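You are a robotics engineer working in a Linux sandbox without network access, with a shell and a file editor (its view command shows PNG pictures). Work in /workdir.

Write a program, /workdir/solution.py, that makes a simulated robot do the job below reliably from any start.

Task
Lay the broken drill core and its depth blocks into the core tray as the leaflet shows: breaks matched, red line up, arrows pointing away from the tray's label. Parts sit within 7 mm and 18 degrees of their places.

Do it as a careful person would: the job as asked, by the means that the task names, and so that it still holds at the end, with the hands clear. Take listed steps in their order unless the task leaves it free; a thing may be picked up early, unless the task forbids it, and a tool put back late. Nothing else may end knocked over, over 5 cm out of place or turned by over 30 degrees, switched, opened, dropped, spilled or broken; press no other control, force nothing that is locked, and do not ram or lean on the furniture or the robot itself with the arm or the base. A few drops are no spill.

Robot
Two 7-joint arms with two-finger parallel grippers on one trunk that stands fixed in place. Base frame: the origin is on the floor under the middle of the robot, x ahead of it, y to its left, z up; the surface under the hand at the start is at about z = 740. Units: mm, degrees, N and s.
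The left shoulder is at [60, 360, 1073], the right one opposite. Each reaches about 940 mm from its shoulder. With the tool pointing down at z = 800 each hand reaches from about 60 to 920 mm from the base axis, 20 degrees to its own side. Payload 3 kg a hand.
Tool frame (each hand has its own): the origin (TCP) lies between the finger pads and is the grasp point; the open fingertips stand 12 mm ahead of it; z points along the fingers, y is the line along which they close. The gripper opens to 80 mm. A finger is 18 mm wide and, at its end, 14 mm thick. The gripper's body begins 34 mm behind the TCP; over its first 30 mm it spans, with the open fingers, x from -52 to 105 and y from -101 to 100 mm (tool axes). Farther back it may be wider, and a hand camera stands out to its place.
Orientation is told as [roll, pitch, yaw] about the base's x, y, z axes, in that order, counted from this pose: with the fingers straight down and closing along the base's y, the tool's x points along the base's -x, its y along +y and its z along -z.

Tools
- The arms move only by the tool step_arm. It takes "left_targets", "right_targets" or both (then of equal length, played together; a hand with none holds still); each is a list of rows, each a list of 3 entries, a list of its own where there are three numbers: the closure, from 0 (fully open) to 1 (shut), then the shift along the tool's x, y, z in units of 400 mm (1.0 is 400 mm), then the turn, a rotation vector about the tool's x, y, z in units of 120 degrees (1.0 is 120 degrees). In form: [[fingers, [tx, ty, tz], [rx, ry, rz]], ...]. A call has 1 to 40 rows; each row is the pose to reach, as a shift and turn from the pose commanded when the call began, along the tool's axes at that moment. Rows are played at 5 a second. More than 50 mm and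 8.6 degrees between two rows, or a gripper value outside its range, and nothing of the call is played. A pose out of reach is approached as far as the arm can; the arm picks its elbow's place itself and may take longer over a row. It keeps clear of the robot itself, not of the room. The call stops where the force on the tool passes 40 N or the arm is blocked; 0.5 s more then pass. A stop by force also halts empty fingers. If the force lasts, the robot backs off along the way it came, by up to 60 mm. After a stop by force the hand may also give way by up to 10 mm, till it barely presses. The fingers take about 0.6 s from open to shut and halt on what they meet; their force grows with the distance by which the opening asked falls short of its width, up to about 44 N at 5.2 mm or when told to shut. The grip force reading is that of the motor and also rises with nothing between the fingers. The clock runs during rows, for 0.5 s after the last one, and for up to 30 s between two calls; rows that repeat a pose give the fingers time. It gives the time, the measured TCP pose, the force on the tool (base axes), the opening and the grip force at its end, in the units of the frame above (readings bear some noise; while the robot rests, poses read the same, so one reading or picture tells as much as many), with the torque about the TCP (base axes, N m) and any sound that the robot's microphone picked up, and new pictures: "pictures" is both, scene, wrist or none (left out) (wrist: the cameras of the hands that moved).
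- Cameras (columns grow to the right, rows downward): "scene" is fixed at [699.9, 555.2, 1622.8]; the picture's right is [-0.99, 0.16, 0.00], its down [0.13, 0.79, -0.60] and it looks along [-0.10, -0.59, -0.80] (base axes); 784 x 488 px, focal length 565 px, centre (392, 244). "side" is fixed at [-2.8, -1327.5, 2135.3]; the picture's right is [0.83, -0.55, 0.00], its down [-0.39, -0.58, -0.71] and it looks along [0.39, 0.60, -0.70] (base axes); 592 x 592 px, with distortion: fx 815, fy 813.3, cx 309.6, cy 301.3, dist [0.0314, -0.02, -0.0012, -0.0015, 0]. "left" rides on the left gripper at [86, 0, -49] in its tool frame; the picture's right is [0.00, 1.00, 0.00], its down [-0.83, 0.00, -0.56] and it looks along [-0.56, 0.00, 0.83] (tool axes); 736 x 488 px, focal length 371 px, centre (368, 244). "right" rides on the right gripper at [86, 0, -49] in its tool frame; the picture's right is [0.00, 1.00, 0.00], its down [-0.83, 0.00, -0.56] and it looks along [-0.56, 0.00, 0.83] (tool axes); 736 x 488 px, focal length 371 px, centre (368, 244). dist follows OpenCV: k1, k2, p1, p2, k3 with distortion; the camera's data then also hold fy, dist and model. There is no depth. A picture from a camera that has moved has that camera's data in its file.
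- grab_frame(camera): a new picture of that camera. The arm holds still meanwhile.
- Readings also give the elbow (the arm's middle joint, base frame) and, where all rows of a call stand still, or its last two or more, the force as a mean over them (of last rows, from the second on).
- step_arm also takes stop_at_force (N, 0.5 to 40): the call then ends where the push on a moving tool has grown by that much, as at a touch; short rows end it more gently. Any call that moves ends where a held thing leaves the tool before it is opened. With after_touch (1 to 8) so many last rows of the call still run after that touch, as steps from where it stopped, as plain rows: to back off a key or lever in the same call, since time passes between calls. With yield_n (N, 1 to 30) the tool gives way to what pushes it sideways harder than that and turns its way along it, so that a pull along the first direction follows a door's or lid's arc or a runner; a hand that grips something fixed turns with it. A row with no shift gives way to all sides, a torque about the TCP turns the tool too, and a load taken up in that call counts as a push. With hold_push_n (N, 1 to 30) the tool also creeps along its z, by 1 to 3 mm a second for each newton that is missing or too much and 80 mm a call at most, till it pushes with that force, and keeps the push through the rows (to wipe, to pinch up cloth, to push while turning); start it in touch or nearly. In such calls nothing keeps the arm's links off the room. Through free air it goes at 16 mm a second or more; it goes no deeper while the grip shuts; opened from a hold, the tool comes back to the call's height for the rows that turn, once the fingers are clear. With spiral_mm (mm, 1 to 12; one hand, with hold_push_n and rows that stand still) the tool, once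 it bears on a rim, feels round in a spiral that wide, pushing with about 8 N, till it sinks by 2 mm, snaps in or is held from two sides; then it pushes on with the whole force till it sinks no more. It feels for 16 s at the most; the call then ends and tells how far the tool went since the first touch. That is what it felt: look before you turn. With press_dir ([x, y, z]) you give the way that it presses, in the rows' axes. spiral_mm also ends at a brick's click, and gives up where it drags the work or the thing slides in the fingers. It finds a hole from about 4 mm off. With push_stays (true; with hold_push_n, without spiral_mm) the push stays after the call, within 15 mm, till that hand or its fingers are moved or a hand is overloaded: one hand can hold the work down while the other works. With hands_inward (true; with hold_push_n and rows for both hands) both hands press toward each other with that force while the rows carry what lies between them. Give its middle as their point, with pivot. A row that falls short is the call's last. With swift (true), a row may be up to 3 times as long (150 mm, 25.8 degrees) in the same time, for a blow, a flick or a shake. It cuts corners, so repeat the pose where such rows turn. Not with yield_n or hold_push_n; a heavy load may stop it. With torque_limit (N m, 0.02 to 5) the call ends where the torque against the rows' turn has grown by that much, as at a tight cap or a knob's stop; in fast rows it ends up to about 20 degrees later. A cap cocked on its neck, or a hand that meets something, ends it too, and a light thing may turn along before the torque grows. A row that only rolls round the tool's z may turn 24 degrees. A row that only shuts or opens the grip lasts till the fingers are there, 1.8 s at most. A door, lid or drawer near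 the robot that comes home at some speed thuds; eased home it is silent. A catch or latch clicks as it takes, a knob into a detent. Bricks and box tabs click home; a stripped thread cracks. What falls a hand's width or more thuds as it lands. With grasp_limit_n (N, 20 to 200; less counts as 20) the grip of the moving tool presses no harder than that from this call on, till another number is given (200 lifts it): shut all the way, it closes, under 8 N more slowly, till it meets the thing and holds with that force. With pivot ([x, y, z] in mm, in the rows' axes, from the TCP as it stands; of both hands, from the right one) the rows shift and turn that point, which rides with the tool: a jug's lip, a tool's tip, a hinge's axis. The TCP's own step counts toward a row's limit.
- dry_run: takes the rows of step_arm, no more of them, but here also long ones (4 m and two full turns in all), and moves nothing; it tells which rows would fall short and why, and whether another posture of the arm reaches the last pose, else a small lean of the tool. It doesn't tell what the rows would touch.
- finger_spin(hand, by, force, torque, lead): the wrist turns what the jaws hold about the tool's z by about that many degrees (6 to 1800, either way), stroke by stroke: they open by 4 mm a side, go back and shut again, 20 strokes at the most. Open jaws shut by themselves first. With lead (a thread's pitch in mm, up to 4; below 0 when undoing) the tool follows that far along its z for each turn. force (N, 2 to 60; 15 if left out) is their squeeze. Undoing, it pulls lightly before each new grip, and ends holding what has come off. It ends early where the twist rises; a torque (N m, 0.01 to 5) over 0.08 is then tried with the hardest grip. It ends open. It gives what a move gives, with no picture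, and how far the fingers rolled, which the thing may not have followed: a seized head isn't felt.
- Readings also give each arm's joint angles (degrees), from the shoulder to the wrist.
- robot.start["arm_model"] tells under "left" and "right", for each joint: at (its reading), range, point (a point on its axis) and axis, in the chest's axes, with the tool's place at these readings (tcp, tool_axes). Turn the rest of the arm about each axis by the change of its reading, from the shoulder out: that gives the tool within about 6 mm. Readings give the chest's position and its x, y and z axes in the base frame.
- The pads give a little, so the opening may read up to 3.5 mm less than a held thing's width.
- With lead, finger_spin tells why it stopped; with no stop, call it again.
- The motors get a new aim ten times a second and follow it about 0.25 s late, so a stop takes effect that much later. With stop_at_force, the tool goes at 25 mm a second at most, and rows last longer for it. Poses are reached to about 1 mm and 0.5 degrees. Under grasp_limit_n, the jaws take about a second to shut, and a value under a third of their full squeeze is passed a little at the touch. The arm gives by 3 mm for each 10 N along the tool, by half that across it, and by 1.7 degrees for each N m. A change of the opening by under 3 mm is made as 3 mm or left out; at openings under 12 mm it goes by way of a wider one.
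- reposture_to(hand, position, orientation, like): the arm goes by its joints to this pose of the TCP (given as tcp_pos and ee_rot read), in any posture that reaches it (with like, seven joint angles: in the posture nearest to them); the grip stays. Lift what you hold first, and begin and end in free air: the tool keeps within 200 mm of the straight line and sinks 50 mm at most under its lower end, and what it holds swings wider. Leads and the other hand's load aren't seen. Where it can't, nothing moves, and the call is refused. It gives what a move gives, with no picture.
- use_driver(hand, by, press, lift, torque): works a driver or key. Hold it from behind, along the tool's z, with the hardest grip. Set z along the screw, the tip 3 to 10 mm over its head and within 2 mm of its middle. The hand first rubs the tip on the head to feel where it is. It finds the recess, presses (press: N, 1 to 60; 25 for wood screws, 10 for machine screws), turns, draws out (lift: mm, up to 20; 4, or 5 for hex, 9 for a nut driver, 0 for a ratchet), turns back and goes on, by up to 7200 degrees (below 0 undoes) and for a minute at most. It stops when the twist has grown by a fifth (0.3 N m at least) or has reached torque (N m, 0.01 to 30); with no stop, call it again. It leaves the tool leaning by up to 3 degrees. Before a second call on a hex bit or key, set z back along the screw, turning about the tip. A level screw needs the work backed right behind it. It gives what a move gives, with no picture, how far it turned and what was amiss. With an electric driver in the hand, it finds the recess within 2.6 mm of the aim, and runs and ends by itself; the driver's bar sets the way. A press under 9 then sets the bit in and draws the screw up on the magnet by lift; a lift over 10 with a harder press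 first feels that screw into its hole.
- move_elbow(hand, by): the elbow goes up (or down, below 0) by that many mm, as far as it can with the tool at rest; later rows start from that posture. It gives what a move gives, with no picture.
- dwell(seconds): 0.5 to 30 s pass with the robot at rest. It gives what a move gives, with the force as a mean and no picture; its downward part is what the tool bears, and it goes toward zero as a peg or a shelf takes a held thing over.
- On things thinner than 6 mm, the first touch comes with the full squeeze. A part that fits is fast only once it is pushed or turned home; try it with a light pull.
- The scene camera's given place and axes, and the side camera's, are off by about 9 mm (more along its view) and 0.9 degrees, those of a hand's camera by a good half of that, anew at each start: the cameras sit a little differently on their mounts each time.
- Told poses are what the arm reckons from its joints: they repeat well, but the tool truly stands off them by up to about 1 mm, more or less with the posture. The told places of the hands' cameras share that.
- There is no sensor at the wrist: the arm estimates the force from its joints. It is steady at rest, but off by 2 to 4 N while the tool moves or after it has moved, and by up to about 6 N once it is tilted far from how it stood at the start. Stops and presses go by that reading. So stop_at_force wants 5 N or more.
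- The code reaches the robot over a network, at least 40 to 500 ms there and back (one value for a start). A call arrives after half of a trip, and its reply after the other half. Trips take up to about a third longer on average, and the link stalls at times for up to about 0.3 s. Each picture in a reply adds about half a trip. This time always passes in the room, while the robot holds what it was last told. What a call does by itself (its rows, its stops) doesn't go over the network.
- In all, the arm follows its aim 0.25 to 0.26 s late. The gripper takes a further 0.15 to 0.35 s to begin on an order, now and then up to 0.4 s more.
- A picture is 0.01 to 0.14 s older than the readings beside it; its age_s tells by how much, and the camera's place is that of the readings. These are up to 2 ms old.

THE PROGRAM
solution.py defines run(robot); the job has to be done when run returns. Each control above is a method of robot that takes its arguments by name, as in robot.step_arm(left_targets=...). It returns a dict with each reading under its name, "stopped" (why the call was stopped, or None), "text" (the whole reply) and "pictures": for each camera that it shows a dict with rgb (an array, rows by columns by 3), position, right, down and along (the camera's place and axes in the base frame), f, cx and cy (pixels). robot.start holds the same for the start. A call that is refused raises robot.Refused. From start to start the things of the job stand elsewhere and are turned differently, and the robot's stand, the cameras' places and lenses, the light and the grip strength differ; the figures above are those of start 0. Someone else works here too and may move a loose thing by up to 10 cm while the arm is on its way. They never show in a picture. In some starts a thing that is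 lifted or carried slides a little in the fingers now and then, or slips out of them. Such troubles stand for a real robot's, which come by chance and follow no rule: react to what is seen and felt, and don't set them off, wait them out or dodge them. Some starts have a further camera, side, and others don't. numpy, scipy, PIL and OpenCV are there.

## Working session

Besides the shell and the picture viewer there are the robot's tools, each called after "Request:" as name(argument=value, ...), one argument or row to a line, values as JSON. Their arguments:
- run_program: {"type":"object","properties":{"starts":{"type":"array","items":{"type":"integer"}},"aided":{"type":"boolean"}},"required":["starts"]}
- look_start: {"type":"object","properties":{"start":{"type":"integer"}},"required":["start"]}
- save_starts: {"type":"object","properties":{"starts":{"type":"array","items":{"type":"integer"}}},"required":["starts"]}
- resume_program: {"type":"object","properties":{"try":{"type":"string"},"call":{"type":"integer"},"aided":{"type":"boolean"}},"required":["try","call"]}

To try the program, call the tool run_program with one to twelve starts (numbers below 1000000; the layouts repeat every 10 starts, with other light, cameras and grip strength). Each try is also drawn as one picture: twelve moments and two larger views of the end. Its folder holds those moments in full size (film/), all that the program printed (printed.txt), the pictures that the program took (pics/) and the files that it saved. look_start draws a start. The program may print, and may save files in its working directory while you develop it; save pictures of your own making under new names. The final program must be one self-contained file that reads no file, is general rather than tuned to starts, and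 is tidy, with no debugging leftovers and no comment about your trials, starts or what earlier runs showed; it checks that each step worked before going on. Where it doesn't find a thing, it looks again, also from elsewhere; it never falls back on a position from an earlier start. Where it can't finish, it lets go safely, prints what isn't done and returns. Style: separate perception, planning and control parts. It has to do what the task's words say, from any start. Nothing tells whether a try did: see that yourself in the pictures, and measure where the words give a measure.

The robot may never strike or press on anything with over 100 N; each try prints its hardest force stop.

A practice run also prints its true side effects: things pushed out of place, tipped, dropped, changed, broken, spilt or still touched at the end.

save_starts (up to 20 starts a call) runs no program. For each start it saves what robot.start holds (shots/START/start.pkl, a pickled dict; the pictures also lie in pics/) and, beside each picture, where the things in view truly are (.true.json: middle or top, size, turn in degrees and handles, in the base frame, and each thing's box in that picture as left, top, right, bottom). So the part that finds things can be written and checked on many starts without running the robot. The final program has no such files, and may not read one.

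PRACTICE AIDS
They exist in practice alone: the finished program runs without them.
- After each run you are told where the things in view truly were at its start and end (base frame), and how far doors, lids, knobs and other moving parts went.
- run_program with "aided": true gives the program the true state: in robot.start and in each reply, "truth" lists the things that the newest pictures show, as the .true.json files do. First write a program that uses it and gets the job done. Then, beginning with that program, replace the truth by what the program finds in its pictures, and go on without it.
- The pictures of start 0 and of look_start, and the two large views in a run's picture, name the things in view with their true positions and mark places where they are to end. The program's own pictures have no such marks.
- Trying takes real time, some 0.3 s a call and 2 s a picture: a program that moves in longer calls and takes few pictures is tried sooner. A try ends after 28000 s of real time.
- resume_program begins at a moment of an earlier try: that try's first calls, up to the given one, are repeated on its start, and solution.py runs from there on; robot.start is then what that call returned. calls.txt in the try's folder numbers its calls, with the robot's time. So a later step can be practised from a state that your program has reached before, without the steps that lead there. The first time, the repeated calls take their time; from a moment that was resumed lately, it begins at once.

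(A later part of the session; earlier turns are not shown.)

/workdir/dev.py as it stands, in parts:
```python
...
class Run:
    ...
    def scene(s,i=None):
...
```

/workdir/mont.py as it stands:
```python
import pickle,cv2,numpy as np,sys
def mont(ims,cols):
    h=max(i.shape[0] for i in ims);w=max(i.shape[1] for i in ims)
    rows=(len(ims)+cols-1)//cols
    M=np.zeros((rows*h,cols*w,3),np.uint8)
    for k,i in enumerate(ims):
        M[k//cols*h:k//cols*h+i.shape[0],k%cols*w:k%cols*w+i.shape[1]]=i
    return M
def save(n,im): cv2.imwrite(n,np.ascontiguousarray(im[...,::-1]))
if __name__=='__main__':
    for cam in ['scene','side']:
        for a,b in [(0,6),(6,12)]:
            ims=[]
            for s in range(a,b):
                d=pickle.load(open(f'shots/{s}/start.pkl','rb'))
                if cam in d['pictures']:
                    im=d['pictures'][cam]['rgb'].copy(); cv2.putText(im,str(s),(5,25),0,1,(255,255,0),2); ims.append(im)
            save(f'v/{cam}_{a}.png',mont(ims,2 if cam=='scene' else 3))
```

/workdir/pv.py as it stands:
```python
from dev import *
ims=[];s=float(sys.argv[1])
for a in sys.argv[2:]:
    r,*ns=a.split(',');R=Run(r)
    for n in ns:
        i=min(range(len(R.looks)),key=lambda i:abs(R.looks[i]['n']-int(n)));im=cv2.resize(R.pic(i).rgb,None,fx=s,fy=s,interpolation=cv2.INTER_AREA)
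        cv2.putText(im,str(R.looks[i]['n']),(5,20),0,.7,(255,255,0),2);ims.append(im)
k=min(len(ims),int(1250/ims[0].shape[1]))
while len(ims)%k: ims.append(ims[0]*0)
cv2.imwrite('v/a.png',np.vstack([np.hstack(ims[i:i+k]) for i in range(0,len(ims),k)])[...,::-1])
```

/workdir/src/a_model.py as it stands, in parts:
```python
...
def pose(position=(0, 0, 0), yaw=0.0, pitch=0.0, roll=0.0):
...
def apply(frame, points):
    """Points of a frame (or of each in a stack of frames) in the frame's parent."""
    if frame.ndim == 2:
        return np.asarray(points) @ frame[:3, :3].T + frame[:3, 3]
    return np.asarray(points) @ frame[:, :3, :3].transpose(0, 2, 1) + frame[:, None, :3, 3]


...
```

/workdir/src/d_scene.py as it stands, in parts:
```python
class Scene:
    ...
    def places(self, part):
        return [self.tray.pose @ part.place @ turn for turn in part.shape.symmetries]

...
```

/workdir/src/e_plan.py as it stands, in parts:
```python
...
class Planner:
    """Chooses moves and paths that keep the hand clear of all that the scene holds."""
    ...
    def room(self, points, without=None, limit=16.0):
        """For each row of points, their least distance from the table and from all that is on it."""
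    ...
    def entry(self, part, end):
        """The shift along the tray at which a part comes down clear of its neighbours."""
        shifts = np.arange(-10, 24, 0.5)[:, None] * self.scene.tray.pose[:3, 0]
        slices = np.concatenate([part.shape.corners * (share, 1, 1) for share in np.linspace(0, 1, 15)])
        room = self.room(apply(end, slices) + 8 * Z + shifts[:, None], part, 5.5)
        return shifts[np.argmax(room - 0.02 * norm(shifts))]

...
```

```bash
cd /workdir && sed -n '/^122 /,/^133 /p' runs/048_start76/log.txt | cut -c1-170; grep "measure short laterite" runs/048_start76/log.txt | head -5 | cut -c1-120; cat > t75.py <<'E'
from dev import *
R=Run('048');i=min(range(len(R.looks)),key=lambda i:abs(R.looks[i]['n']-130));S=R.scene(i+1);P=Planner(S);p=S.parts[0]
end=S.places(p)[0];print(S.tray.pose[:3,3],end[:3,3],P.entry(p,end))
shifts = np.arange(-4, 4, 0.5)[:, None] * S.tray.pose[:3, 0]
slices = np.concatenate([p.shape.corners * (share, 1, 1) for share in np.linspace(0, 1, 15)])
print(P.room(apply(end, slices) + 8 * Z + shifts[:, None], p, 5.5))
E
python t75.py; python pv.py .8 048,130,136
```

```text
122  1053    measure yellow depth block [ 557.9 -212.   759.9][-0.8  0.  -0. ]  scores [9.4 9.3 9.4]
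122  1053   SEARCHED yellow depth block True
122  1053   plan yellow depth block right 10.2 squar open 44 lift 0.0 GOAL 0.1s
125  1061    measure yellow depth block [ 557.1 -211.8  759.9][-1.2  0.   0. ]  scores [ 9.1  9.1 12.3]
125  1061   refined yellow depth block right 10.2 squar open 44 lift 0.0 GOAL 0.0s
127  1068    grip r 0 gap 36.0 [ 556.6 -212.   779.9] yaw 179 tilt 0 lean -0 F [1.8 2.2 2.6]
130  1074    hold [ 0.5  0.1 -0.9][-0.1  1.1 -0.1] 
130  1074    tray True [ 715.2 -160.2  739.9][-90.   -0.    0.1]
130  1074   release yellow depth block right 8.9 squar open 44 lift 0.0 GOAL 0.0s
131  1077    ! stopped in row 8 (right hand): the force on the tool changed by as much as was asked; the  []
132  1079    short right [773.7 -16.8 821. ] yaw 90 tilt 1 lean -0 aim [773.1 -16.8 786.8] yaw 90 tilt 1 lean -0 q [ 28.  67.  -5.  49.   4.  64. -65.]
136  1083    hold [-0.4  0.3  0.6][-0.  -0.6 -0.1] 
136  1083    tray True [ 715.5 -160.1  739.9][-90.   -0.    0.1]
136  1083   release yellow depth block right 13.2 squar open 44 lift 0.0 GOAL 0.0s
137  1086    ! stopped in row 9 (right hand): the force on the tool changed by as much as was asked; the  []
138  1088    short right [773.5 -17.  820.5] yaw 90 tilt 0 lean 0 aim [773.  -17.3 786.2] yaw 90 tilt 1 lean -0 q [ 28.  67.  -5.  49.   4.  64. -66.]
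141  1094    hold [ 0.5 -0.1 -0.1][-0.2 -1.6 -0.1] 
141  1094    tray True [ 715.3 -160.1  739.9][-90.   -0.    0.1]
143  1099    grip r 44 gap 44.0 [ 555.9 -212.   781.2] yaw -180 tilt 1 lean -0 F [1.  0.6 3.8]
145  1100    measure yellow depth block [ 558.  -212.2  759.9][0.2 0.  0. ]  scores [ 9.3  9.4 12.4]
145  1100 INSPECT
148  1108    tray True [ 715.  -160.2  739.9][-90.1  -0.    0.1]
148  1108    measure short sandstone piece PLACE [-1.3  0.  -0.1][-0.9  0.  -0.2]  scores [ 9.4  8.9 11.2]
148  1108    measure long sandstone piece PLACE [ 0.6  0.7 -0.1][ 0.3 -0.  -2.6]  scores [7.1 7.2 9.1]
148  1108    measure long limestone piece PLACE [-0.6  0.2 -0. ][ 0.1  0.  -3. ]  scores [ 8.2  8.2 10.3]
148  1108    measure short limestone piece PLACE [-0.7 -0.2 -0. ][-0.1  0.  -0.9]  scores [ 9.2  9.4 11.8]
148  1108    measure short granite piece PLACE [-1.5  0.2  0.1][ 0.6  0.  -2.1]  scores [ 8.2  8.2 10.3]
148  1108    measure long granite piece PLACE [ 0.8 -0.6  0.1][ 0.1  0.  -1.8]  scores [7.5 7.7 9.6]
148  1108    measure white depth block PLACE [0.  0.5 0.1][ 0.8  0.  -0.1]  scores [ 8.   8.2 10.2]
150  1112    tray True [ 715.  -160.1  739.9][-90.   -0.    0.1]
150  1112    measure short laterite piece PLACE [-0.6  0.4 -0.1][-0.8  0.  -0.3]  scores [ 8.2  8.3 10.4]
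150  1112    measure long laterite piece PLACE [-0.4 -0.2 -0.1][ 0.2  0.  -1.4]  scores [ 8.   7.9 10. ]
150  1112    measure short marl piece PLACE [-0.   0.2  0. ][ 0.3  0.  -0.2]  scores [10.1 10.1 12.7]
150  1112    measure red depth block PLACE [-0.6  1.3  0.1][ 0.5  0.  -0.1]  scores [7.8 7.8 9.8]
150  1112    measure short basalt piece PLACE [0.1 0.1 0.1][0.  0.  1.3]  scores [6.7 6.7 8.4]
150  1112    measure long basalt piece PLACE [-0.5  0.3  0.1][ 0.3  0.  -1. ]  scores [ 8.4  8.4 10.5]
152  1115    measure yellow depth block [ 558.5 -212.4  759.9][ 0.3  0.  -0. ]  scores [9.5 9.4 9.4]
152  1115   SEARCHED yellow depth block True
152  1115   plan yellow depth block right 20.2 squar open 44 lift 0.0 GOAL 2.8s
155  1126    measure yellow depth block [ 557.9 -212.3  759.9][-0.3  0.   0. ]  scores [ 9.   9.  12.4]
155  1126   refined yellow depth block right 20.2 squar open 44 lift 0.0 GOAL 0.0s
157  1132    grip r 0 gap 35.8 [ 557.5 -212.2  780.5] yaw -180 tilt 0 lean 0 F [0.9 0.5 3.5]
161  1140    hold [-0.5  0.2 -1. ][-0.1  1.1 -0.2] 
161  1140    tray True [ 715.3 -160.2  739.9][-90.1  -0.    0.1]
161  1140   release yellow depth block right 18.5 squar open 44 lift 0.0 GOAL 0.0s
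162  1143    ! stopped in row 9 (right hand): the force on the tool changed by as much as was asked; the  []
163  1145    short right [773.8 -17.2 821.1] yaw 90 tilt 1 lean -0 aim [773.1 -17.8 787. ] yaw 90 tilt 1 lean -0 q [ 29.  67.  -7.  49.   6.  64. -66.]
166  1148    hold [0.3 0.1 0.2][ 0.  -0.5  0.1] 
166  1148    tray True [ 715.4 -160.2  739.9][-90.1  -0.    0.1]
166  1148   release yellow depth block right 23.5 squar open 44 lift 0.0 GOAL 0.0s
167  1151    ! stopped in row 9 (right hand): the force on the tool changed by as much as was asked; the  []
168  1152    short right [773.  -17.1 821.6] yaw 90 tilt 1 lean -0 aim [773.2 -17.7 786.8] yaw 90 tilt 1 lean -0 q [ 29.  67.  -6.  50.   6.  64. -66.]
171  1158    hold [-0.6 -0.3 -0.6][-0.2 -2.3 -0.1] 
171  1158    tray True [ 715.2 -160.1  739.9][-90.   -0.    0.1]
173  1163    grip r 44 gap 43.8 [ 556.7 -212.2  782.2] yaw -179 tilt 1 lean -0 F [1.  0.  4.3]
175  1165    measure yellow depth block [ 555.  -210.9  759.9][-1.4  0.  -0. ]  scores [ 8.9  8.9 12.2]
175  1165 INSPECT
178  1173    tray True [ 715.  -160.3  739.9][-90.   -0.    0.1]
178  1173    measure short sandstone piece PLACE [-1.4  0.3 -0.1][-1.   0.   0.8]  scores [ 8.9  8.9 11.2]
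178  1173    measure long sandstone piece PLACE [ 0.5  0.5 -0.1][-0.   0.  -3.5]  scores [7.4 7.4 9.2]
178  1173    measure long limestone piece PLACE [-0.6  0.2 -0. ][ 0.1  0.  -3.2]  scores [ 8.2  8.4 10.5]
178  1173    measure short limestone piece PLACE [-0.6 -0.1 -0. ][ 0.   0.  -0.2]  scores [ 9.5  9.5 11.9]
178  1173    measure short granite piece PLACE [-1.7  0.9  0.1][0.2 0.  0. ]  scores [7.6 7.4 9.3]
178  1173    measure long granite piece PLACE [ 0.7 -0.8  0.1][-0.1  0.  -2.3]  scores [7.7 7.8 9.8]
178  1173    measure white depth block PLACE [0.  0.4 0.1][ 0.6  0.  -0.1]  scores [ 8.1  8.1 10.2]
180  1176    tray True [ 714.7 -160.2  739.9][-90.1  -0.    0.1]
180  1176    measure short laterite piece PLACE [-0.6  0.4 -0.1][-1.1  0.  -0.5]  scores [ 8.2  8.2 10.3]
180  1176    measure long laterite piece PLACE [-0.  -0.1 -0.1][ 0.3  0.  -1.3]  scores [7.9 7.9 9.9]
180  1176    measure short marl piece PLACE [0.3 0.5 0. ][0.5 0.  0.3]  scores [ 9.8  9.9 12.4]
180  1176    measure red depth block PLACE [-0.5  1.4  0.1][ 0.7  0.  -0.1]  scores [7.7 7.8 9.8]
180  1176    measure short basalt piece PLACE [0.1 0.  0.1][-0.2  0.   1.5]  scores [7.2 7.1 8.9]
180  1176    measure long basalt piece PLACE [-0.3  0.3  0.1][ 0.2  0.  -1.2]  scores [ 8.4  8.3 10.5]
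182  1180    measure yellow depth block [ 555.3 -211.4  759.9][-1.2  0.  -0. ]  scores [10.4 10.2 10.2]
182  1180 LAY yellow depth block [ 555.3 -211.4  759.9][-1.2  0.  -0. ]
182  1180   SEARCHED yellow depth block True
182  1180   plan yellow depth block right 29.9 squar open 44 lift 0.0 GOAL 4.9s
185  1192    measure yellow depth block [ 554.7 -210.8  759.9][-1.  0. -0.]  scores [ 9.1  9.1 12.3]
185  1192   refined yellow depth block right 29.9 squar open 44 lift 0.0 GOAL 0.0s
187  1199    grip r 0 gap 35.8 [ 554.8 -211.1  780.2] yaw 179 tilt 0 lean 0 F [1.2 1.4 3.9]
191  1207    hold [-1.1  0.1 -0.8][0.1 1.4 0. ] 
191  1207    tray True [ 715.3 -160.1  739.9][-90.1  -0.    0.1]
191  1207   release yellow depth block right 29.3 squar open 44 lift 0.0 GOAL 0.0s
192  1210    ! stopped in row 8 (right hand): the force on the tool changed by as much as was asked; the  []
193  1211    short right [773.3 -18.  821.3] yaw 90 tilt 1 lean 0 aim [773.2 -18.2 786.8] yaw 90 tilt 1 lean -0 q [ 30.  68.  -9.  48.   8.  66. -67.]
196  1214    hold [ 0.3 -0.  -0.1][-0.  -0.5 -0.1] 
196  1214    tray True [ 715.4 -160.3  739.9][-90.   -0.    0.1]
196  1214   release yellow depth block right 33.8 squar open 44 lift 0.0 GOAL 0.0s
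197  1217    ! stopped in row 9 (right hand): the force on the tool changed by as much as was asked; the  []
198  1219    short right [773.7 -17.2 821.2] yaw 90 tilt 1 lean 0 aim [773.2 -18.3 786.8] yaw 90 tilt 1 lean -0 q [ 30.  68.  -9.  48.   8.  65. -66.]
201  1225    hold [ 0.4 -0.2  0.4][-0.2  0.3  0.1] 
201  1225    tray True [ 715.3 -160.3  739.9][-90.1  -0.    0.1]
203  1230    grip r 44 gap 43.8 [ 556.1 -212.4  781.3] yaw -180 tilt 1 lean 0 F [0.8 2.1 3.5]
205  1232    measure yellow depth block [ 557.3 -212.4  759.9][0.9 0.  0. ]  scores [ 9.1  9.1 12.3]
205  1232 INSPECT
208  1239    tray True [ 715.2 -160.3  739.9][-90.   -0.    0.1]
208  1239    measure short sandstone piece PLACE [-1.3  0.2 -0.1][-0.9  0.   0.6]  scores [ 8.7  9.  11.3]
208  1239    measure long sandstone piece PLACE [ 0.3  0.4 -0.1][ 0.1 -0.  -3.4]  scores [7.6 7.7 9.6]
208  1239    measure long limestone piece PLACE [-0.6  0.2 -0. ][ 0.  0. -3.]  scores [ 8.2  8.2 10.2]
208  1239    measure short limestone piece PLACE [-0.7 -0.1 -0. ][-0.2  0.  -0.3]  scores [ 9.3  9.3 11.7]
208  1239    measure short granite piece PLACE [-1.6  1.5  0.1][0.5 0.  1.8]  scores [8.  7.9 9.9]
208  1239    measure long granite piece PLACE [ 0.7 -0.8  0.1][ 0.1  0.  -2.2]  scores [7.7 7.9 9.9]
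208  1239    measure white depth block PLACE [-0.1  0.4  0.1][ 0.7  0.  -0.1]  scores [ 8.2  8.2 10.3]
210  1243    tray True [ 715.  -160.1  739.9][-90.   -0.    0.1]
210  1243    measure short laterite piece PLACE [-0.8  0.2 -0.1][-1.9  0.  -0.6]  scores [ 8.2  8.3 10.3]
210  1243    measure long laterite piece PLACE [-0.2 -0.3 -0.1][ 0.1 -0.  -1.9]  scores [ 8.3  8.3 10.4]
210  1243    measure short marl piece PLACE [0.2 0.3 0. ][ 0.2  0.  -0.3]  scores [10.5 10.5 13.1]
210  1243    measure red depth block PLACE [-0.5  1.3  0.1][ 1.3  0.  -0.1]  scores [ 7.9  8.  10. ]
210  1243    measure short basalt piece PLACE [0.  0.  0.1][-0.3  0.   1.5]  scores [7.3 7.3 9.1]
210  1243    measure long basalt piece PLACE [-0.5  0.3  0.1][ 0.2  0.  -1.1]  scores [ 8.7  8.6 10.8]
212  1246    measure yellow depth block [ 558.  -212.5  759.9][ 0.8  0.  -0. ]  scores [9.5 9.8 9.8]
212  1246   SEARCHED yellow depth block True
212  1246   plan yellow depth block right 40.1 squar open 44 lift 0.0 GOAL 4.6s
215  1259    measure yellow depth block [ 557.4 -212.4  759.9][ 1.2  0.  -0. ]  scores [ 9.1  9.1 12.4]
215  1259   refined yellow depth block right 40.1 squar open 44 lift 0.0 GOAL 0.0s
217  1266    grip r 0 gap 35.8 [ 557.8 -212.3  780.4] yaw -179 tilt 0 lean -0 F [1.4 2.1 3.1]
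220  1272    hold [-1.2  0.2 -1.2][-0.1  1.  -0.3] 
220  1272    tray True [ 715.5 -160.1  739.9][-90.   -0.    0.1]
220  1272   release yellow depth block right 38.2 squar open 44 lift 0.0 GOAL 0.0s
221  1275    ! stopped in row 9 (right hand): the force on the tool changed by as much as was asked; the  []
222  1277    short right [774.2 -17.2 821.5] yaw 90 tilt 1 lean -0 aim [773.2 -18.5 787.1] yaw 90 tilt 1 lean -0 q [ 31.  67. -10.  49.   9.  65. -67.]
225  1280    hold [ 0.2 -0.   0.2][-0.1 -0.1 -0.1] 
225  1280    tray True [ 715.4 -160.2  739.9][-90.   -0.    0.1]
225  1280   release yellow depth block right 42.9 squar open 44 lift 0.0 GOAL 0.0s
226  1282    ! stopped in row 9 (right hand): the force on the tool changed by as much as was asked; the  []
227  1284    short right [773.  -17.6 821.3] yaw 90 tilt 1 lean -1 aim [773.  -18.4 787. ] yaw 90 tilt 1 lean -0 q [ 31.  66. -10.  50.   9.  64. -67.]
231  1292    hold [-0.3  0.1 -0.1][-0. -0.  0.] 
231  1292    tray True [ 715.1 -160.2  739.9][-90.   -0.    0.1]
233  1297    grip r 44 gap 43.8 [ 557.  -212.1  782.1] yaw 180 tilt 1 lean -0 F [0.5 2.3 3.9]
235  1299    measure yellow depth block [ 557.9 -211.5  759.9][1.5 0.  0. ]  scores [ 9.3  9.3 12.4]
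235  1299 INSPECT
239  1308    tray True [ 715.  -160.3  739.9][-90.   -0.    0.1]
239  1308    measure short sandstone piece PLACE [-1.4  0.4 -0.1][-0.9  0.   1.5]  scores [ 8.6  8.7 10.9]
239  1308    measure long sandstone piece PLACE [ 0.4  0.4 -0.1][-0.1 -0.  -3.4]  scores [7.3 7.4 9.3]
239  1308    measure long limestone piece PLACE [-0.5  0.1 -0. ][-0.   0.  -3.1]  scores [ 8.4  8.5 10.7]
239  1308    measure short limestone piece PLACE [-0.7 -0.2 -0. ][-0.1  0.  -0.4]  scores [ 8.8  8.8 11. ]
239  1308    measure short granite piece PLACE [-1.6  1.2  0.1][0.3 0.  1. ]  scores [ 8.1  8.1 10.2]
239  1308    measure long granite piece PLACE [ 0.7 -0.6  0.1][ 0.1  0.  -1.5]  scores [8.  7.9 9.9]
239  1308    measure white depth block PLACE [-0.   0.3  0.1][ 0.3  0.  -0.1]  scores [7.7 7.7 9.6]
241  1311    tray True [ 715.  -160.3  739.9][-90.1  -0.    0.1]
241  1311    measure short laterite piece PLACE [-0.9  0.2 -0.1][-1.6 -0.  -0.7]  scores [ 8.1  8.1 10.2]
241  1311    measure long laterite piece PLACE [-0.1 -0.1 -0.1][ 0.4 -0.  -1.6]  scores [ 8.1  8.1 10.1]
241  1311    measure short marl piece PLACE [0.3 0.4 0. ][0.4 0.  0.1]  scores [10.2 10.2 12.8]
241  1311    measure red depth block PLACE [-0.6  1.4  0.1][ 0.8  0.  -0.1]  scores [7.8 7.6 9.6]
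241  1311    measure short basalt piece PLACE [0.1 0.  0.1][0.1 0.  1.1]  scores [7.  6.9 8.6]
241  1311    measure long basalt piece PLACE [-0.2  0.3  0.1][ 0.1  0.  -1.2]  scores [ 8.9  8.9 11.2]
243  1315    measure yellow depth block [ 558.6 -211.8  759.9][ 0.7  0.  -0. ]  scores [10.3 10.5 10.5]
243  1315   SEARCHED yellow depth block True
243  1315   plan yellow depth block right 50.1 squar open 44 lift 0.0 GOAL 4.4s
246  1327    measure yellow depth block [ 558.1 -211.3  759.9][1.7 0.  0. ]  scores [ 9.   9.  12.4]
246  1327   refined yellow depth block right 50.1 squar open 44 lift 0.0 GOAL 0.0s
248  1333    grip r 0 gap 35.8 [ 557.4 -211.1  780.3] yaw -178 tilt 0 lean 0 F [0.6 2.6 3.9]
251  1340    hold [-0.7  0.1 -1. ][-0.2  1.2 -0.2] 
251  1340    tray True [ 715.2 -160.2  739.9][-90.1  -0.    0.1]
251  1340   release yellow depth block right 48.5 squar open 44 lift 0.0 GOAL 0.0s
252  1343    ! stopped in row 9 (right hand): the force on the tool changed by as much as was asked; the  []
253  1344    short right [773.1 -16.3 821.3] yaw 90 tilt 1 lean -0 aim [773.1 -18.  786.9] yaw 90 tilt 1 lean -0 q [ 31.  67. -11.  49.  10.  65. -67.]
256  1347    hold [0.4 0.  0. ][ 0.  -0.5  0.1] 
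256  1347    tray True [ 715.1 -160.1  739.9][-90.1  -0.    0.1]
256  1347   release yellow depth block right 53.5 squar open 44 lift 0.0 GOAL 0.0s
257  1350    ! stopped in row 9 (right hand): the force on the tool changed by as much as was asked; the  []
258  1352    short right [773.5 -16.7 821.3] yaw 90 tilt 1 lean -0 aim [773.1 -17.7 786.9] yaw 90 tilt 1 lean -0 q [ 31.  67. -10.  49.   9.  65. -68.]
262  1360    hold [-0.4  0.3 -0.2][-0.1 -2.  -0.2] 
262  1360    tray True [ 715.3 -160.1  739.9][-90.   -0.    0.1]
264  1365    grip r 44 gap 43.8 [ 556.7 -212.   781.8] yaw -179 tilt 1 lean -0 F [1.1 2.1 4.6]
266  1366    measure yellow depth block [ 556.6 -212.1  759.9][-1.2  0.  -0. ]  scores [ 9.   9.  12.1]
266  1366 INSPECT
269  1374    tray True [ 715.2 -160.4  739.9][-90.   -0.    0.1]
269  1374    measure short sandstone piece PLACE [-1.4  0.3 -0.1][-1.1  0.   0.6]  scores [ 9.2  9.3 11.6]
269  1374    measure long sandstone piece PLACE [ 0.4  0.5 -0.1][ 0.1 -0.  -3.4]  scores [7.3 7.3 9.2]
269  1374    measure long limestone piece PLACE [-0.6  0.2 -0. ][ 0.1  0.  -2.9]  scores [ 8.3  8.3 10.5]
< truncated lines 171-549 >
...  50.  12.  64. -68.]
551  2032    hold [ 0.3 -0.1  0.4][-0.1 -0.2  0.1] 
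551  2032    tray True [ 715.2 -160.1  739.9][-90.    0.    0.1]
553  2037    grip r 44 gap 43.8 [552.8 -96.2 782.3] yaw -180 tilt 1 lean -1 F [2.7 1.7 3.8]
555  2039    measure yellow depth block [554.1 -95.2 759.9][1.8 0.  0. ]  scores [ 9.3  9.3 12.4]
555  2039 INSPECT
558  2047    tray True [ 715.  -160.2  739.9][-90.   -0.    0.1]
558  2047    measure short sandstone piece PLACE [-1.3  0.1 -0.1][-0.7  0.   0.3]  scores [ 9.   8.8 11. ]
558  2047    measure long sandstone piece PLACE [ 0.5  0.4 -0.1][ 0.   0.  -3.4]  scores [7.1 7.1 8.9]
558  2047    measure long limestone piece PLACE [-0.7  0.2 -0. ][ 0.1  0.  -2.8]  scores [ 8.2  8.2 10.3]
558  2047    measure short limestone piece PLACE [-0.7  0.  -0. ][ 0.1 -0.   0.3]  scores [ 9.6  9.6 12. ]
558  2047    measure short granite piece PLACE [-1.4  0.7  0.1][0.2 0.  1.9]  scores [ 8.1  8.  10. ]
558  2047    measure long granite piece PLACE [ 0.7 -0.4  0.1][ 0.5  0.  -1. ]  scores [ 7.7  8.2 10.3]
558  2047    measure white depth block PLACE [-0.1  0.3  0.1][ 0.7  0.  -0.1]  scores [ 7.8  7.8 10.2]
560  2050    tray True [ 715.  -160.1  739.9][-90.   -0.    0.1]
560  2050    measure short laterite piece PLACE [-1.6  0.2 -0.1][-1.7 -0.  -0.8]  scores [ 8.7  8.7 10.9]
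560  2050    measure long laterite piece PLACE [-0.  -0.2 -0.1][ 0.5 -0.  -2.1]  scores [ 8.2  8.3 10.4]
560  2050    measure green depth block PLACE [-1.2  0.1  0. ][ 0.4  0.  -0.1]  scores [ 8.   8.3 10.4]
560  2050    measure long marl piece PLACE [-0.8  0.7 -0. ][-0.2 -0.  -1.6]  scores [ 9.9  9.9 12.4]
560  2050    measure short marl piece PLACE [ 0.2  0.3 -0. ][ 0.2 -0.  -0.2]  scores [10.6 10.6 13.3]
560  2050    measure red depth block PLACE [-0.4  1.5  0.1][ 0.8 -0.  -0.1]  scores [7.5 7.7 9.6]
560  2050    measure short basalt piece PLACE [-0.  -0.1  0.1][-0.  -0.   0.4]  scores [6.9 6.9 8.7]
560  2050    measure long basalt piece PLACE [-0.4  0.2  0.1][ 0.2  0.  -1.4]  scores [ 8.4  8.4 10.6]
562  2054    measure yellow depth block [554.8 -95.7 759.9][1.8 0.  0. ]  scores [9.8 9.6 9.6]
562  2054 LAY yellow depth block [554.8 -95.7 759.9][1.8 0.  0. ]
562  2054   SEARCHED yellow depth block True
562  2054   plan yellow depth block right 135.1 squar open 44 lift 0.0 GOAL 5.9s
566  2069    measure yellow depth block [554.  -95.4 759.9][1.8 0.  0. ]  scores [ 9.1  9.1 12.4]
566  2069   refined yellow depth block right 135.1 squar open 44 lift 0.0 GOAL 0.0s
568  2076    grip r 0 gap 35.8 [553.6 -95.5 780.4] yaw -178 tilt 0 lean -0 F [2.1 2.3 4. ]
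572  2084    hold [-0.7 -0.1 -0.9][-0.1  1.3 -0.3] 
572  2084    tray True [ 715.4 -160.1  739.9][-90.   -0.    0.1]
572  2084   release yellow depth block right 62.1 squar open 44 lift 0.0 GOAL 0.0s
573  2087    ! stopped in row 9 (right hand): the force on the tool changed by as much as was asked; the  []
574  2089    short right [773.8 -16.2 821.4] yaw 90 tilt 1 lean -0 aim [773.4 -17.8 786.9] yaw 90 tilt 1 lean -0 q [ 33.  68. -14.  48.  13.  66. -68.]
577  2091    hold [0.2 0.5 0.1][ 0.  0. -0.] 
577  2091    tray True [ 715.7 -160.1  739.9][-90.    0.    0.1]
577  2091   release yellow depth block right 62.0 squar open 44 lift 0.0 GOAL 0.0s
578  2094    ! stopped in row 9 (right hand): the force on the tool changed by as much as was asked; the  []
579  2096    short right [773.7 -16.4 821.3] yaw 90 tilt 1 lean -0 aim [773.2 -17.6 786.7] yaw 90 tilt 1 lean -0 q [ 33.  68. -14.  48.  13.  65. -68.]
583  2104    hold [-0.  -0.1 -0. ][-0.  -0.1  0.2] 
583  2104    tray True [ 715.4 -160.1  739.9][-90.    0.    0.1]
585  2109    grip r 44 gap 43.8 [552.1 -96.1 781.9] yaw -180 tilt 2 lean -0 F [0.1 1.8 4.4]
587  2110    measure yellow depth block [553.6 -95.9 759.9][ 1.3 -0.   0. ]  scores [ 9.6  9.6 12.4]
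587  2110 INSPECT
590  2118    tray True [ 715.1 -160.3  739.9][-90.    0.    0.1]
590  2118    measure short sandstone piece PLACE [-1.4  0.4 -0.1][-1.1  0.   0.9]  scores [ 8.6  8.7 10.9]
590  2118    measure long sandstone piece PLACE [ 0.5  0.5 -0.1][-0.1 -0.  -3.5]  scores [7.1 7.3 9.2]
590  2118    measure long limestone piece PLACE [-0.6  0.1 -0. ][ 0.1  0.  -3.3]  scores [ 8.3  8.3 10.4]
590  2118    measure short limestone piece PLACE [-0.7 -0.3  0. ][-0.2 -0.  -0.7]  scores [ 8.7  8.6 10.8]
590  2118    measure short granite piece PLACE [-1.4  0.   0.1][ 0.4  0.  -0.4]  scores [ 7.8  8.  10. ]
590  2118    measure long granite piece PLACE [ 0.7 -0.9  0.1][ 0.1  0.  -2.9]  scores [7.7 7.7 9.6]
590  2118    measure white depth block PLACE [-0.1  0.3  0.1][ 0.3  0.  -0.1]  scores [7.8 7.8 9.8]
592  2122    tray True [ 715.1 -160.2  739.9][-90.    0.    0.1]
592  2122    measure short laterite piece PLACE [-1.7  0.4 -0.1][-1.8 -0.  -0.7]  scores [ 8.6  8.6 10.8]
592  2122    measure long laterite piece PLACE [-0.  -0.  -0.1][ 0.4 -0.  -1.6]  scores [ 8.2  8.2 10.3]
592  2122    measure green depth block PLACE [-1.2  0.6 -0. ][ 1.   0.  -0.1]  scores [ 7.8  8.1 10.1]
592  2122    measure long marl piece PLACE [-0.8  0.7 -0. ][-0.2 -0.  -1.6]  scores [ 9.8  9.8 12.2]
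592  2122    measure short marl piece PLACE [ 0.2  0.4 -0. ][ 0.4 -0.  -0.2]  scores [10.7 10.7 13.4]
592  2122    measure red depth block PLACE [-0.5  1.4  0.1][ 0.9 -0.  -0.1]  scores [7.5 7.5 9.5]
592  2122    measure short basalt piece PLACE [-0.1 -0.1  0.1][-0.4 -0.   0.7]  scores [6.8 6.8 8.5]
592  2122    measure long basalt piece PLACE [-0.5  0.3  0.1][ 0.2  0.  -1. ]  scores [ 8.   8.1 10.2]
594  2125    measure yellow depth block [554.1 -96.1 759.9][ 0.9  0.  -0. ]  scores [10. 10. 10.]
594  2125   SEARCHED yellow depth block True
594  2125   plan yellow depth block right 145.1 squar open 44 lift 0.0 GOAL 6.3s
597  2139    measure yellow depth block [553.6 -95.8 759.9][1.2 0.  0. ]  scores [ 9.1  9.1 12.4]
597  2139   refined yellow depth block right 145.1 squar open 44 lift 0.0 GOAL 0.0s
599  2145    grip r 0 gap 35.8 [553.7 -95.3 780.2] yaw -179 tilt 0 lean -0 F [1.8 2.4 3.4]
602  2152    hold [-1.   0.3 -1.7][-0.2  1.3 -0.3] 
602  2152    tray True [ 715.4 -160.5  739.9][-90.    0.    0.1]
602  2152   release yellow depth block right 61.6 squar open 44 lift 0.0 GOAL 0.0s
603  2155    ! stopped in row 9 (right hand): the force on the tool changed by as much as was asked; the  []
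604  2156    short right [773.8 -17.1 821.2] yaw 90 tilt 1 lean -0 aim [772.9 -18.5 787.7] yaw 90 tilt 1 lean -0 q [ 33.  68. -14.  48.  13.  65. -68.]
607  2159    hold [-0.2 -0.2  0.7][-0.1 -0.4 -0.2] 
607  2159    tray True [ 715.4 -160.5  739.9][-90.    0.    0.1]
607  2159   release yellow depth block right 61.6 squar open 44 lift 0.0 GOAL 0.0s
608  2162    ! stopped in row 9 (right hand): the force on the tool changed by as much as was asked; the  []
609  2164    short right [772.8 -16.8 821.1] yaw 90 tilt 2 lean -1 aim [773.1 -18.8 787. ] yaw 90 tilt 1 lean -1 q [ 33.  67. -14.  50.  12.  64. -68.]
612  2170    hold [ 0.4 -0.3  0.6][-0.1 -1.7  0.1] 
612  2170    tray True [ 715.4 -160.5  739.9][-90.    0.    0.1]
614  2175    grip r 44 gap 43.8 [552.4 -96.1 781.3] yaw -180 tilt 1 lean -0 F [1.7 1.2 3.2]
616  2177    measure yellow depth block [550.7 -97.1 759.9][ 1.4  0.  -0. ]  scores [ 9.   9.  12.4]
616  2177 INSPECT
619  2185    tray True [ 715.3 -160.3  739.9][-90.    0.    0.1]
619  2185    measure short sandstone piece PLACE [-1.4  0.1 -0.1][-0.9  0.   0.3]  scores [ 8.9  8.9 11.1]
619  2185    measure long sandstone piece PLACE [ 0.4  0.4 -0.1][-0.1  0.  -3.6]  scores [7.6 7.6 9.5]
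619  2185    measure long limestone piece PLACE [-0.7  0.1  0. ][-0.   0.  -3.1]  scores [ 8.4  8.4 10.6]
619  2185    measure short limestone piece PLACE [-0.7 -0.3  0. ][-0.1 -0.  -0.7]  scores [ 9.4  9.3 11.6]
619  2185    measure short granite piece PLACE [-1.5  0.6  0.1][0.1 0.  1.6]  scores [ 7.9  8.  10.1]
619  2185    measure long granite piece PLACE [ 0.6 -0.8  0.1][-0.2  0.  -2.3]  scores [7.9 7.9 9.9]
619  2185    measure white depth block PLACE [-0.1  0.4  0.1][-0.3 -0.  -0.1]  scores [7.5 7.4 9.3]
621  2188    tray True [ 715.3 -160.3  739.9][-90.    0.    0.1]
621  2188    measure short laterite piece PLACE [-2.   0.  -0.1][-1.8 -0.  -0.8]  scores [ 8.6  8.6 10.8]
621  2188    measure long laterite piece PLACE [-0.4 -0.4 -0.1][ 0.4 -0.  -1.9]  scores [ 8.1  8.  10.1]
621  2188    measure green depth block PLACE [-1.1 -0.3 -0. ][ 0.5  0.  -0.1]  scores [ 8.6  8.5 10.7]
621  2188    measure long marl piece PLACE [-1.   0.6 -0. ][-0.1 -0.  -1.4]  scores [10.  10.  12.5]
621  2188    measure short marl piece PLACE [-0.1  0.3 -0. ][ 0.3 -0.   0. ]  scores [10.4 10.4 13. ]
621  2188    measure red depth block PLACE [-0.6  1.4  0.1][ 1.   0.  -0.1]  scores [ 8.1  8.1 10.1]
621  2188    measure short basalt piece PLACE [-0.2 -0.1  0.1][ 0.  -0.   0.8]  scores [7.  7.  8.8]
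621  2188    measure long basalt piece PLACE [-0.7  0.3  0.1][ 0.2  0.  -0.7]  scores [ 8.2  8.2 10.2]
623  2191    measure yellow depth block [551.3 -97.4 759.9][1.5 0.  0. ]  scores [10.6 10.6 10.6]
623  2191   SEARCHED yellow depth block True
623  2191   plan yellow depth block right 155.3 squar open 44 lift 0.0 GOAL 5.7s
626  2205    measure yellow depth block [550.4 -97.2 759.9][ 1.3  0.  -0. ]  scores [ 9.1  9.1 12.3]
626  2205   refined yellow depth block right 155.3 squar open 44 lift 0.0 GOAL 0.0s
628  2211    grip r 0 gap 35.8 [550.8 -96.6 781.3] yaw -179 tilt 0 lean 0 F [1.3 1.9 3.2]
631  2218    hold [-1.4 -0.1 -2.1][-0.1  1.5 -0.2] 
631  2218    tray True [ 715.2 -160.4  739.9][-90.1   0.    0.1]
631  2218   release yellow depth block right 61.7 squar open 44 lift 0.0 GOAL 0.0s
632  2221    ! stopped in row 9 (right hand): the force on the tool changed by as much as was asked; the  []
633  2223    short right [773.3 -17.3 821.9] yaw 90 tilt 2 lean -0 aim [773.3 -18.7 788.1] yaw 90 tilt 2 lean -0 q [ 33.  68. -14.  49.  12.  65. -68.]
636  2226    hold [0.5 0.2 1. ][-0.1 -1.3 -0.3] 
636  2226    tray True [ 715.4 -160.2  739.9][-90.1   0.    0.1]
636  2226   release yellow depth block right 61.6 squar open 44 lift 0.0 GOAL 0.0s
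637  2229    ! stopped in row 8 (right hand): the force on the tool changed by as much as was asked; the  []
638  2230    short right [773.5 -16.3 821.8] yaw 90 tilt 1 lean -0 aim [773.2 -18.5 787. ] yaw 90 tilt 1 lean -1 q [ 32.  67. -13.  50.  12.  64. -69.]
641  2236    hold [ 0.3 -0.1  0.4][ 0.  -1.5  0.2] 
641  2236    tray True [ 715.3 -160.2  739.9][-90.    0.    0.1]
643  2241    grip r 44 gap 43.8 [552.9 -96.7 782.1] yaw -180 tilt 1 lean -0 F [0.5 0.7 3.8]
645  2243    measure yellow depth block [552.  -96.6 759.9][-0.1  0.   0. ]  scores [ 9.   9.  12.3]
645  2243 INSPECT
648  2251    tray True [ 715.2 -160.3  739.9][-90.    0.    0.1]
648  2251    measure short sandstone piece PLACE [-1.3  0.1 -0.1][-1.1 -0.   0.3]  scores [ 8.6  8.7 10.9]
648  2251    measure long sandstone piece PLACE [ 0.4  0.4 -0.1][-0.1 -0.  -3.3]  scores [7.6 7.6 9.5]
648  2251    measure long limestone piece PLACE [-0.6  0.1 -0. ][ 0.1 -0.  -3.3]  scores [ 8.1  8.1 10.2]
648  2251    measure short limestone piece PLACE [-0.7 -0.2  0. ][-0.3 -0.  -0.6]  scores [ 8.6  8.7 11. ]
648  2251    measure short granite piece PLACE [-1.4 -0.2  0.1][ 0.2  0.  -1.1]  scores [ 8.7  8.3 10.5]
648  2251    measure long granite piece PLACE [ 0.6 -0.6  0.1][ 0.1  0.  -1.7]  scores [ 7.9  8.  10.1]
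648  2251    measure white depth block PLACE [-0.1  0.4  0.1][ 0.3 -0.  -0.1]  scores [ 8.   8.  11.2]
650  2254    tray True [ 715.  -160.1  739.9][-90.    0.    0.1]
650  2254    measure short laterite piece PLACE [-2.   0.3 -0.1][-1.7 -0.  -1. ]  scores [ 8.6  8.5 10.7]
650  2254    measure long laterite piece PLACE [-0.1 -0.1 -0.1][ 0.5 -0.  -1.9]  scores [ 8.  8. 10.]
650  2254    measure green depth block PLACE [-1.2  0.4 -0. ][ 0.5  0.  -0.1]  scores [ 8.3  8.4 10.5]
650  2254    measure long marl piece PLACE [-0.9  0.8 -0. ][-0.1 -0.  -1.5]  scores [ 9.8  9.8 12.3]
650  2254    measure short marl piece PLACE [ 0.1  0.4 -0. ][ 0.6 -0.  -0.2]  scores [10.6 10.6 13.3]
650  2254    measure red depth block PLACE [-0.6  1.1  0.1][ 0.8 -0.  -0.1]  scores [7.6 7.7 9.7]
650  2254    measure short basalt piece PLACE [ 0.4 -0.1  0.1][ 0.  -0.  -0.5]  scores [6.6 6.5 8.1]
650  2254    measure long basalt piece PLACE [-0.4  0.3  0.1][ 0.  -0.  -1.2]  scores [ 8.4  8.4 10.5]
652  2258    measure yellow depth block [552.6 -96.8 759.9][ 0.1  0.  -0. ]  scores [9.5 9.6 9.6]
652  2258 INSPECT
654  2261    tray True [ 714.9 -160.3  739.9][-90.    0.    0.1]
654  2261    measure short sandstone piece PLACE [-1.3  0.3 -0.1][-0.9 -0.   0.5]  scores [ 8.8  8.8 11. ]
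654  2261    measure long sandstone piece PLACE [ 0.4  0.6 -0.1][ 0.1 -0.  -3.1]  scores [7.4 7.3 9.2]
654  2261    measure long limestone piece PLACE [-0.6  0.2  0. ][ 0.1  0.  -3.1]  scores [ 8.4  8.5 10.7]
654  2261    measure short limestone piece PLACE [-0.7  0.   0. ][-0.2 -0.  -0.1]  scores [ 9.3  9.1 11.5]
654  2261    measure short granite piece PLACE [-1.4  0.5  0.1][0.3 0.  1. ]  scores [ 8.3  8.3 10.4]
654  2261    measure long granite piece PLACE [ 0.8 -0.8  0.1][ 0.2  0.  -2.4]  scores [7.7 7.7 9.7]
654  2261    measure white depth block PLACE [0.1 0.4 0.1][ 0.7  0.  -0.1]  scores [ 7.8  7.8 10. ]
656  2264    tray True [ 715.1 -160.2  739.9][-90.    0.    0.1]
656  2264    measure short laterite piece PLACE [-2.   0.1 -0.1][-1.7 -0.  -0.9]  scores [ 8.4  8.4 10.6]
656  2264    measure long laterite piece PLACE [-0.3 -0.2 -0.1][ 0.4 -0.  -1.6]  scores [7.8 7.8 9.8]
656  2264    measure green depth block PLACE [-1.2 -0.2 -0. ][ 0.2  0.  -0.1]  scores [7.7 7.8 9.7]
656  2264    measure long marl piece PLACE [-0.9  0.7 -0. ][-0.2 -0.  -1.6]  scores [ 9.8  9.8 12.3]
656  2264    measure short marl piece PLACE [-0.   0.1 -0. ][ 0.4 -0.  -0.8]  scores [10.6 10.5 13.2]
656  2264    measure red depth block PLACE [-0.5  1.6  0.1][ 0.9 -0.  -0.1]  scores [ 8.3  8.3 10.4]
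656  2264    measure short basalt piece PLACE [ 0.1 -0.   0.1][-0.2 -0.   0.7]  scores [6.4 6.7 8.5]
656  2264    measure long basalt piece PLACE [-0.5  0.3  0.1][ 0.2  0.  -0.9]  scores [ 8.4  8.4 10.6]
660  2275 END real 1989s cpu 177s 273 MB worst seen [234.3  89.9] max q5 35.7
 52   891    measure short laterite piece PLACE [-0.7  0.8 -0.1][-0.  0. -1.]  scores [ 9.6  9.6 12.1]
120  1050    measure short laterite piece PLACE [-0.4  0.9 -0.1][ 0.   0.  -0.4]  scores [7.9 7.9 9.9]
150  1112    measure short laterite piece PLACE [-0.6  0.4 -0.1][-0.8  0.  -0.3]  scores [ 8.2  8.3 10.4]
180  1176    measure short laterite piece PLACE [-0.6  0.4 -0.1][-1.1  0.  -0.5]  scores [ 8.2  8.2 10.3]
210  1243    measure short laterite piece PLACE [-0.8  0.2 -0.1][-1.9  0.  -0.6]  scores [ 8.2  8.3 10.3]
[ 715.22 -160.24  739.86] [773.26 -17.77 764.93] [ 0.   0.5 -0. ]
[-1.8  -1.3  -0.8  -0.3   0.2   0.7   1.2   1.46  0.96  0.46 -0.04 -0.54 -1.04 -1.54 -2.04 -2.54]
```

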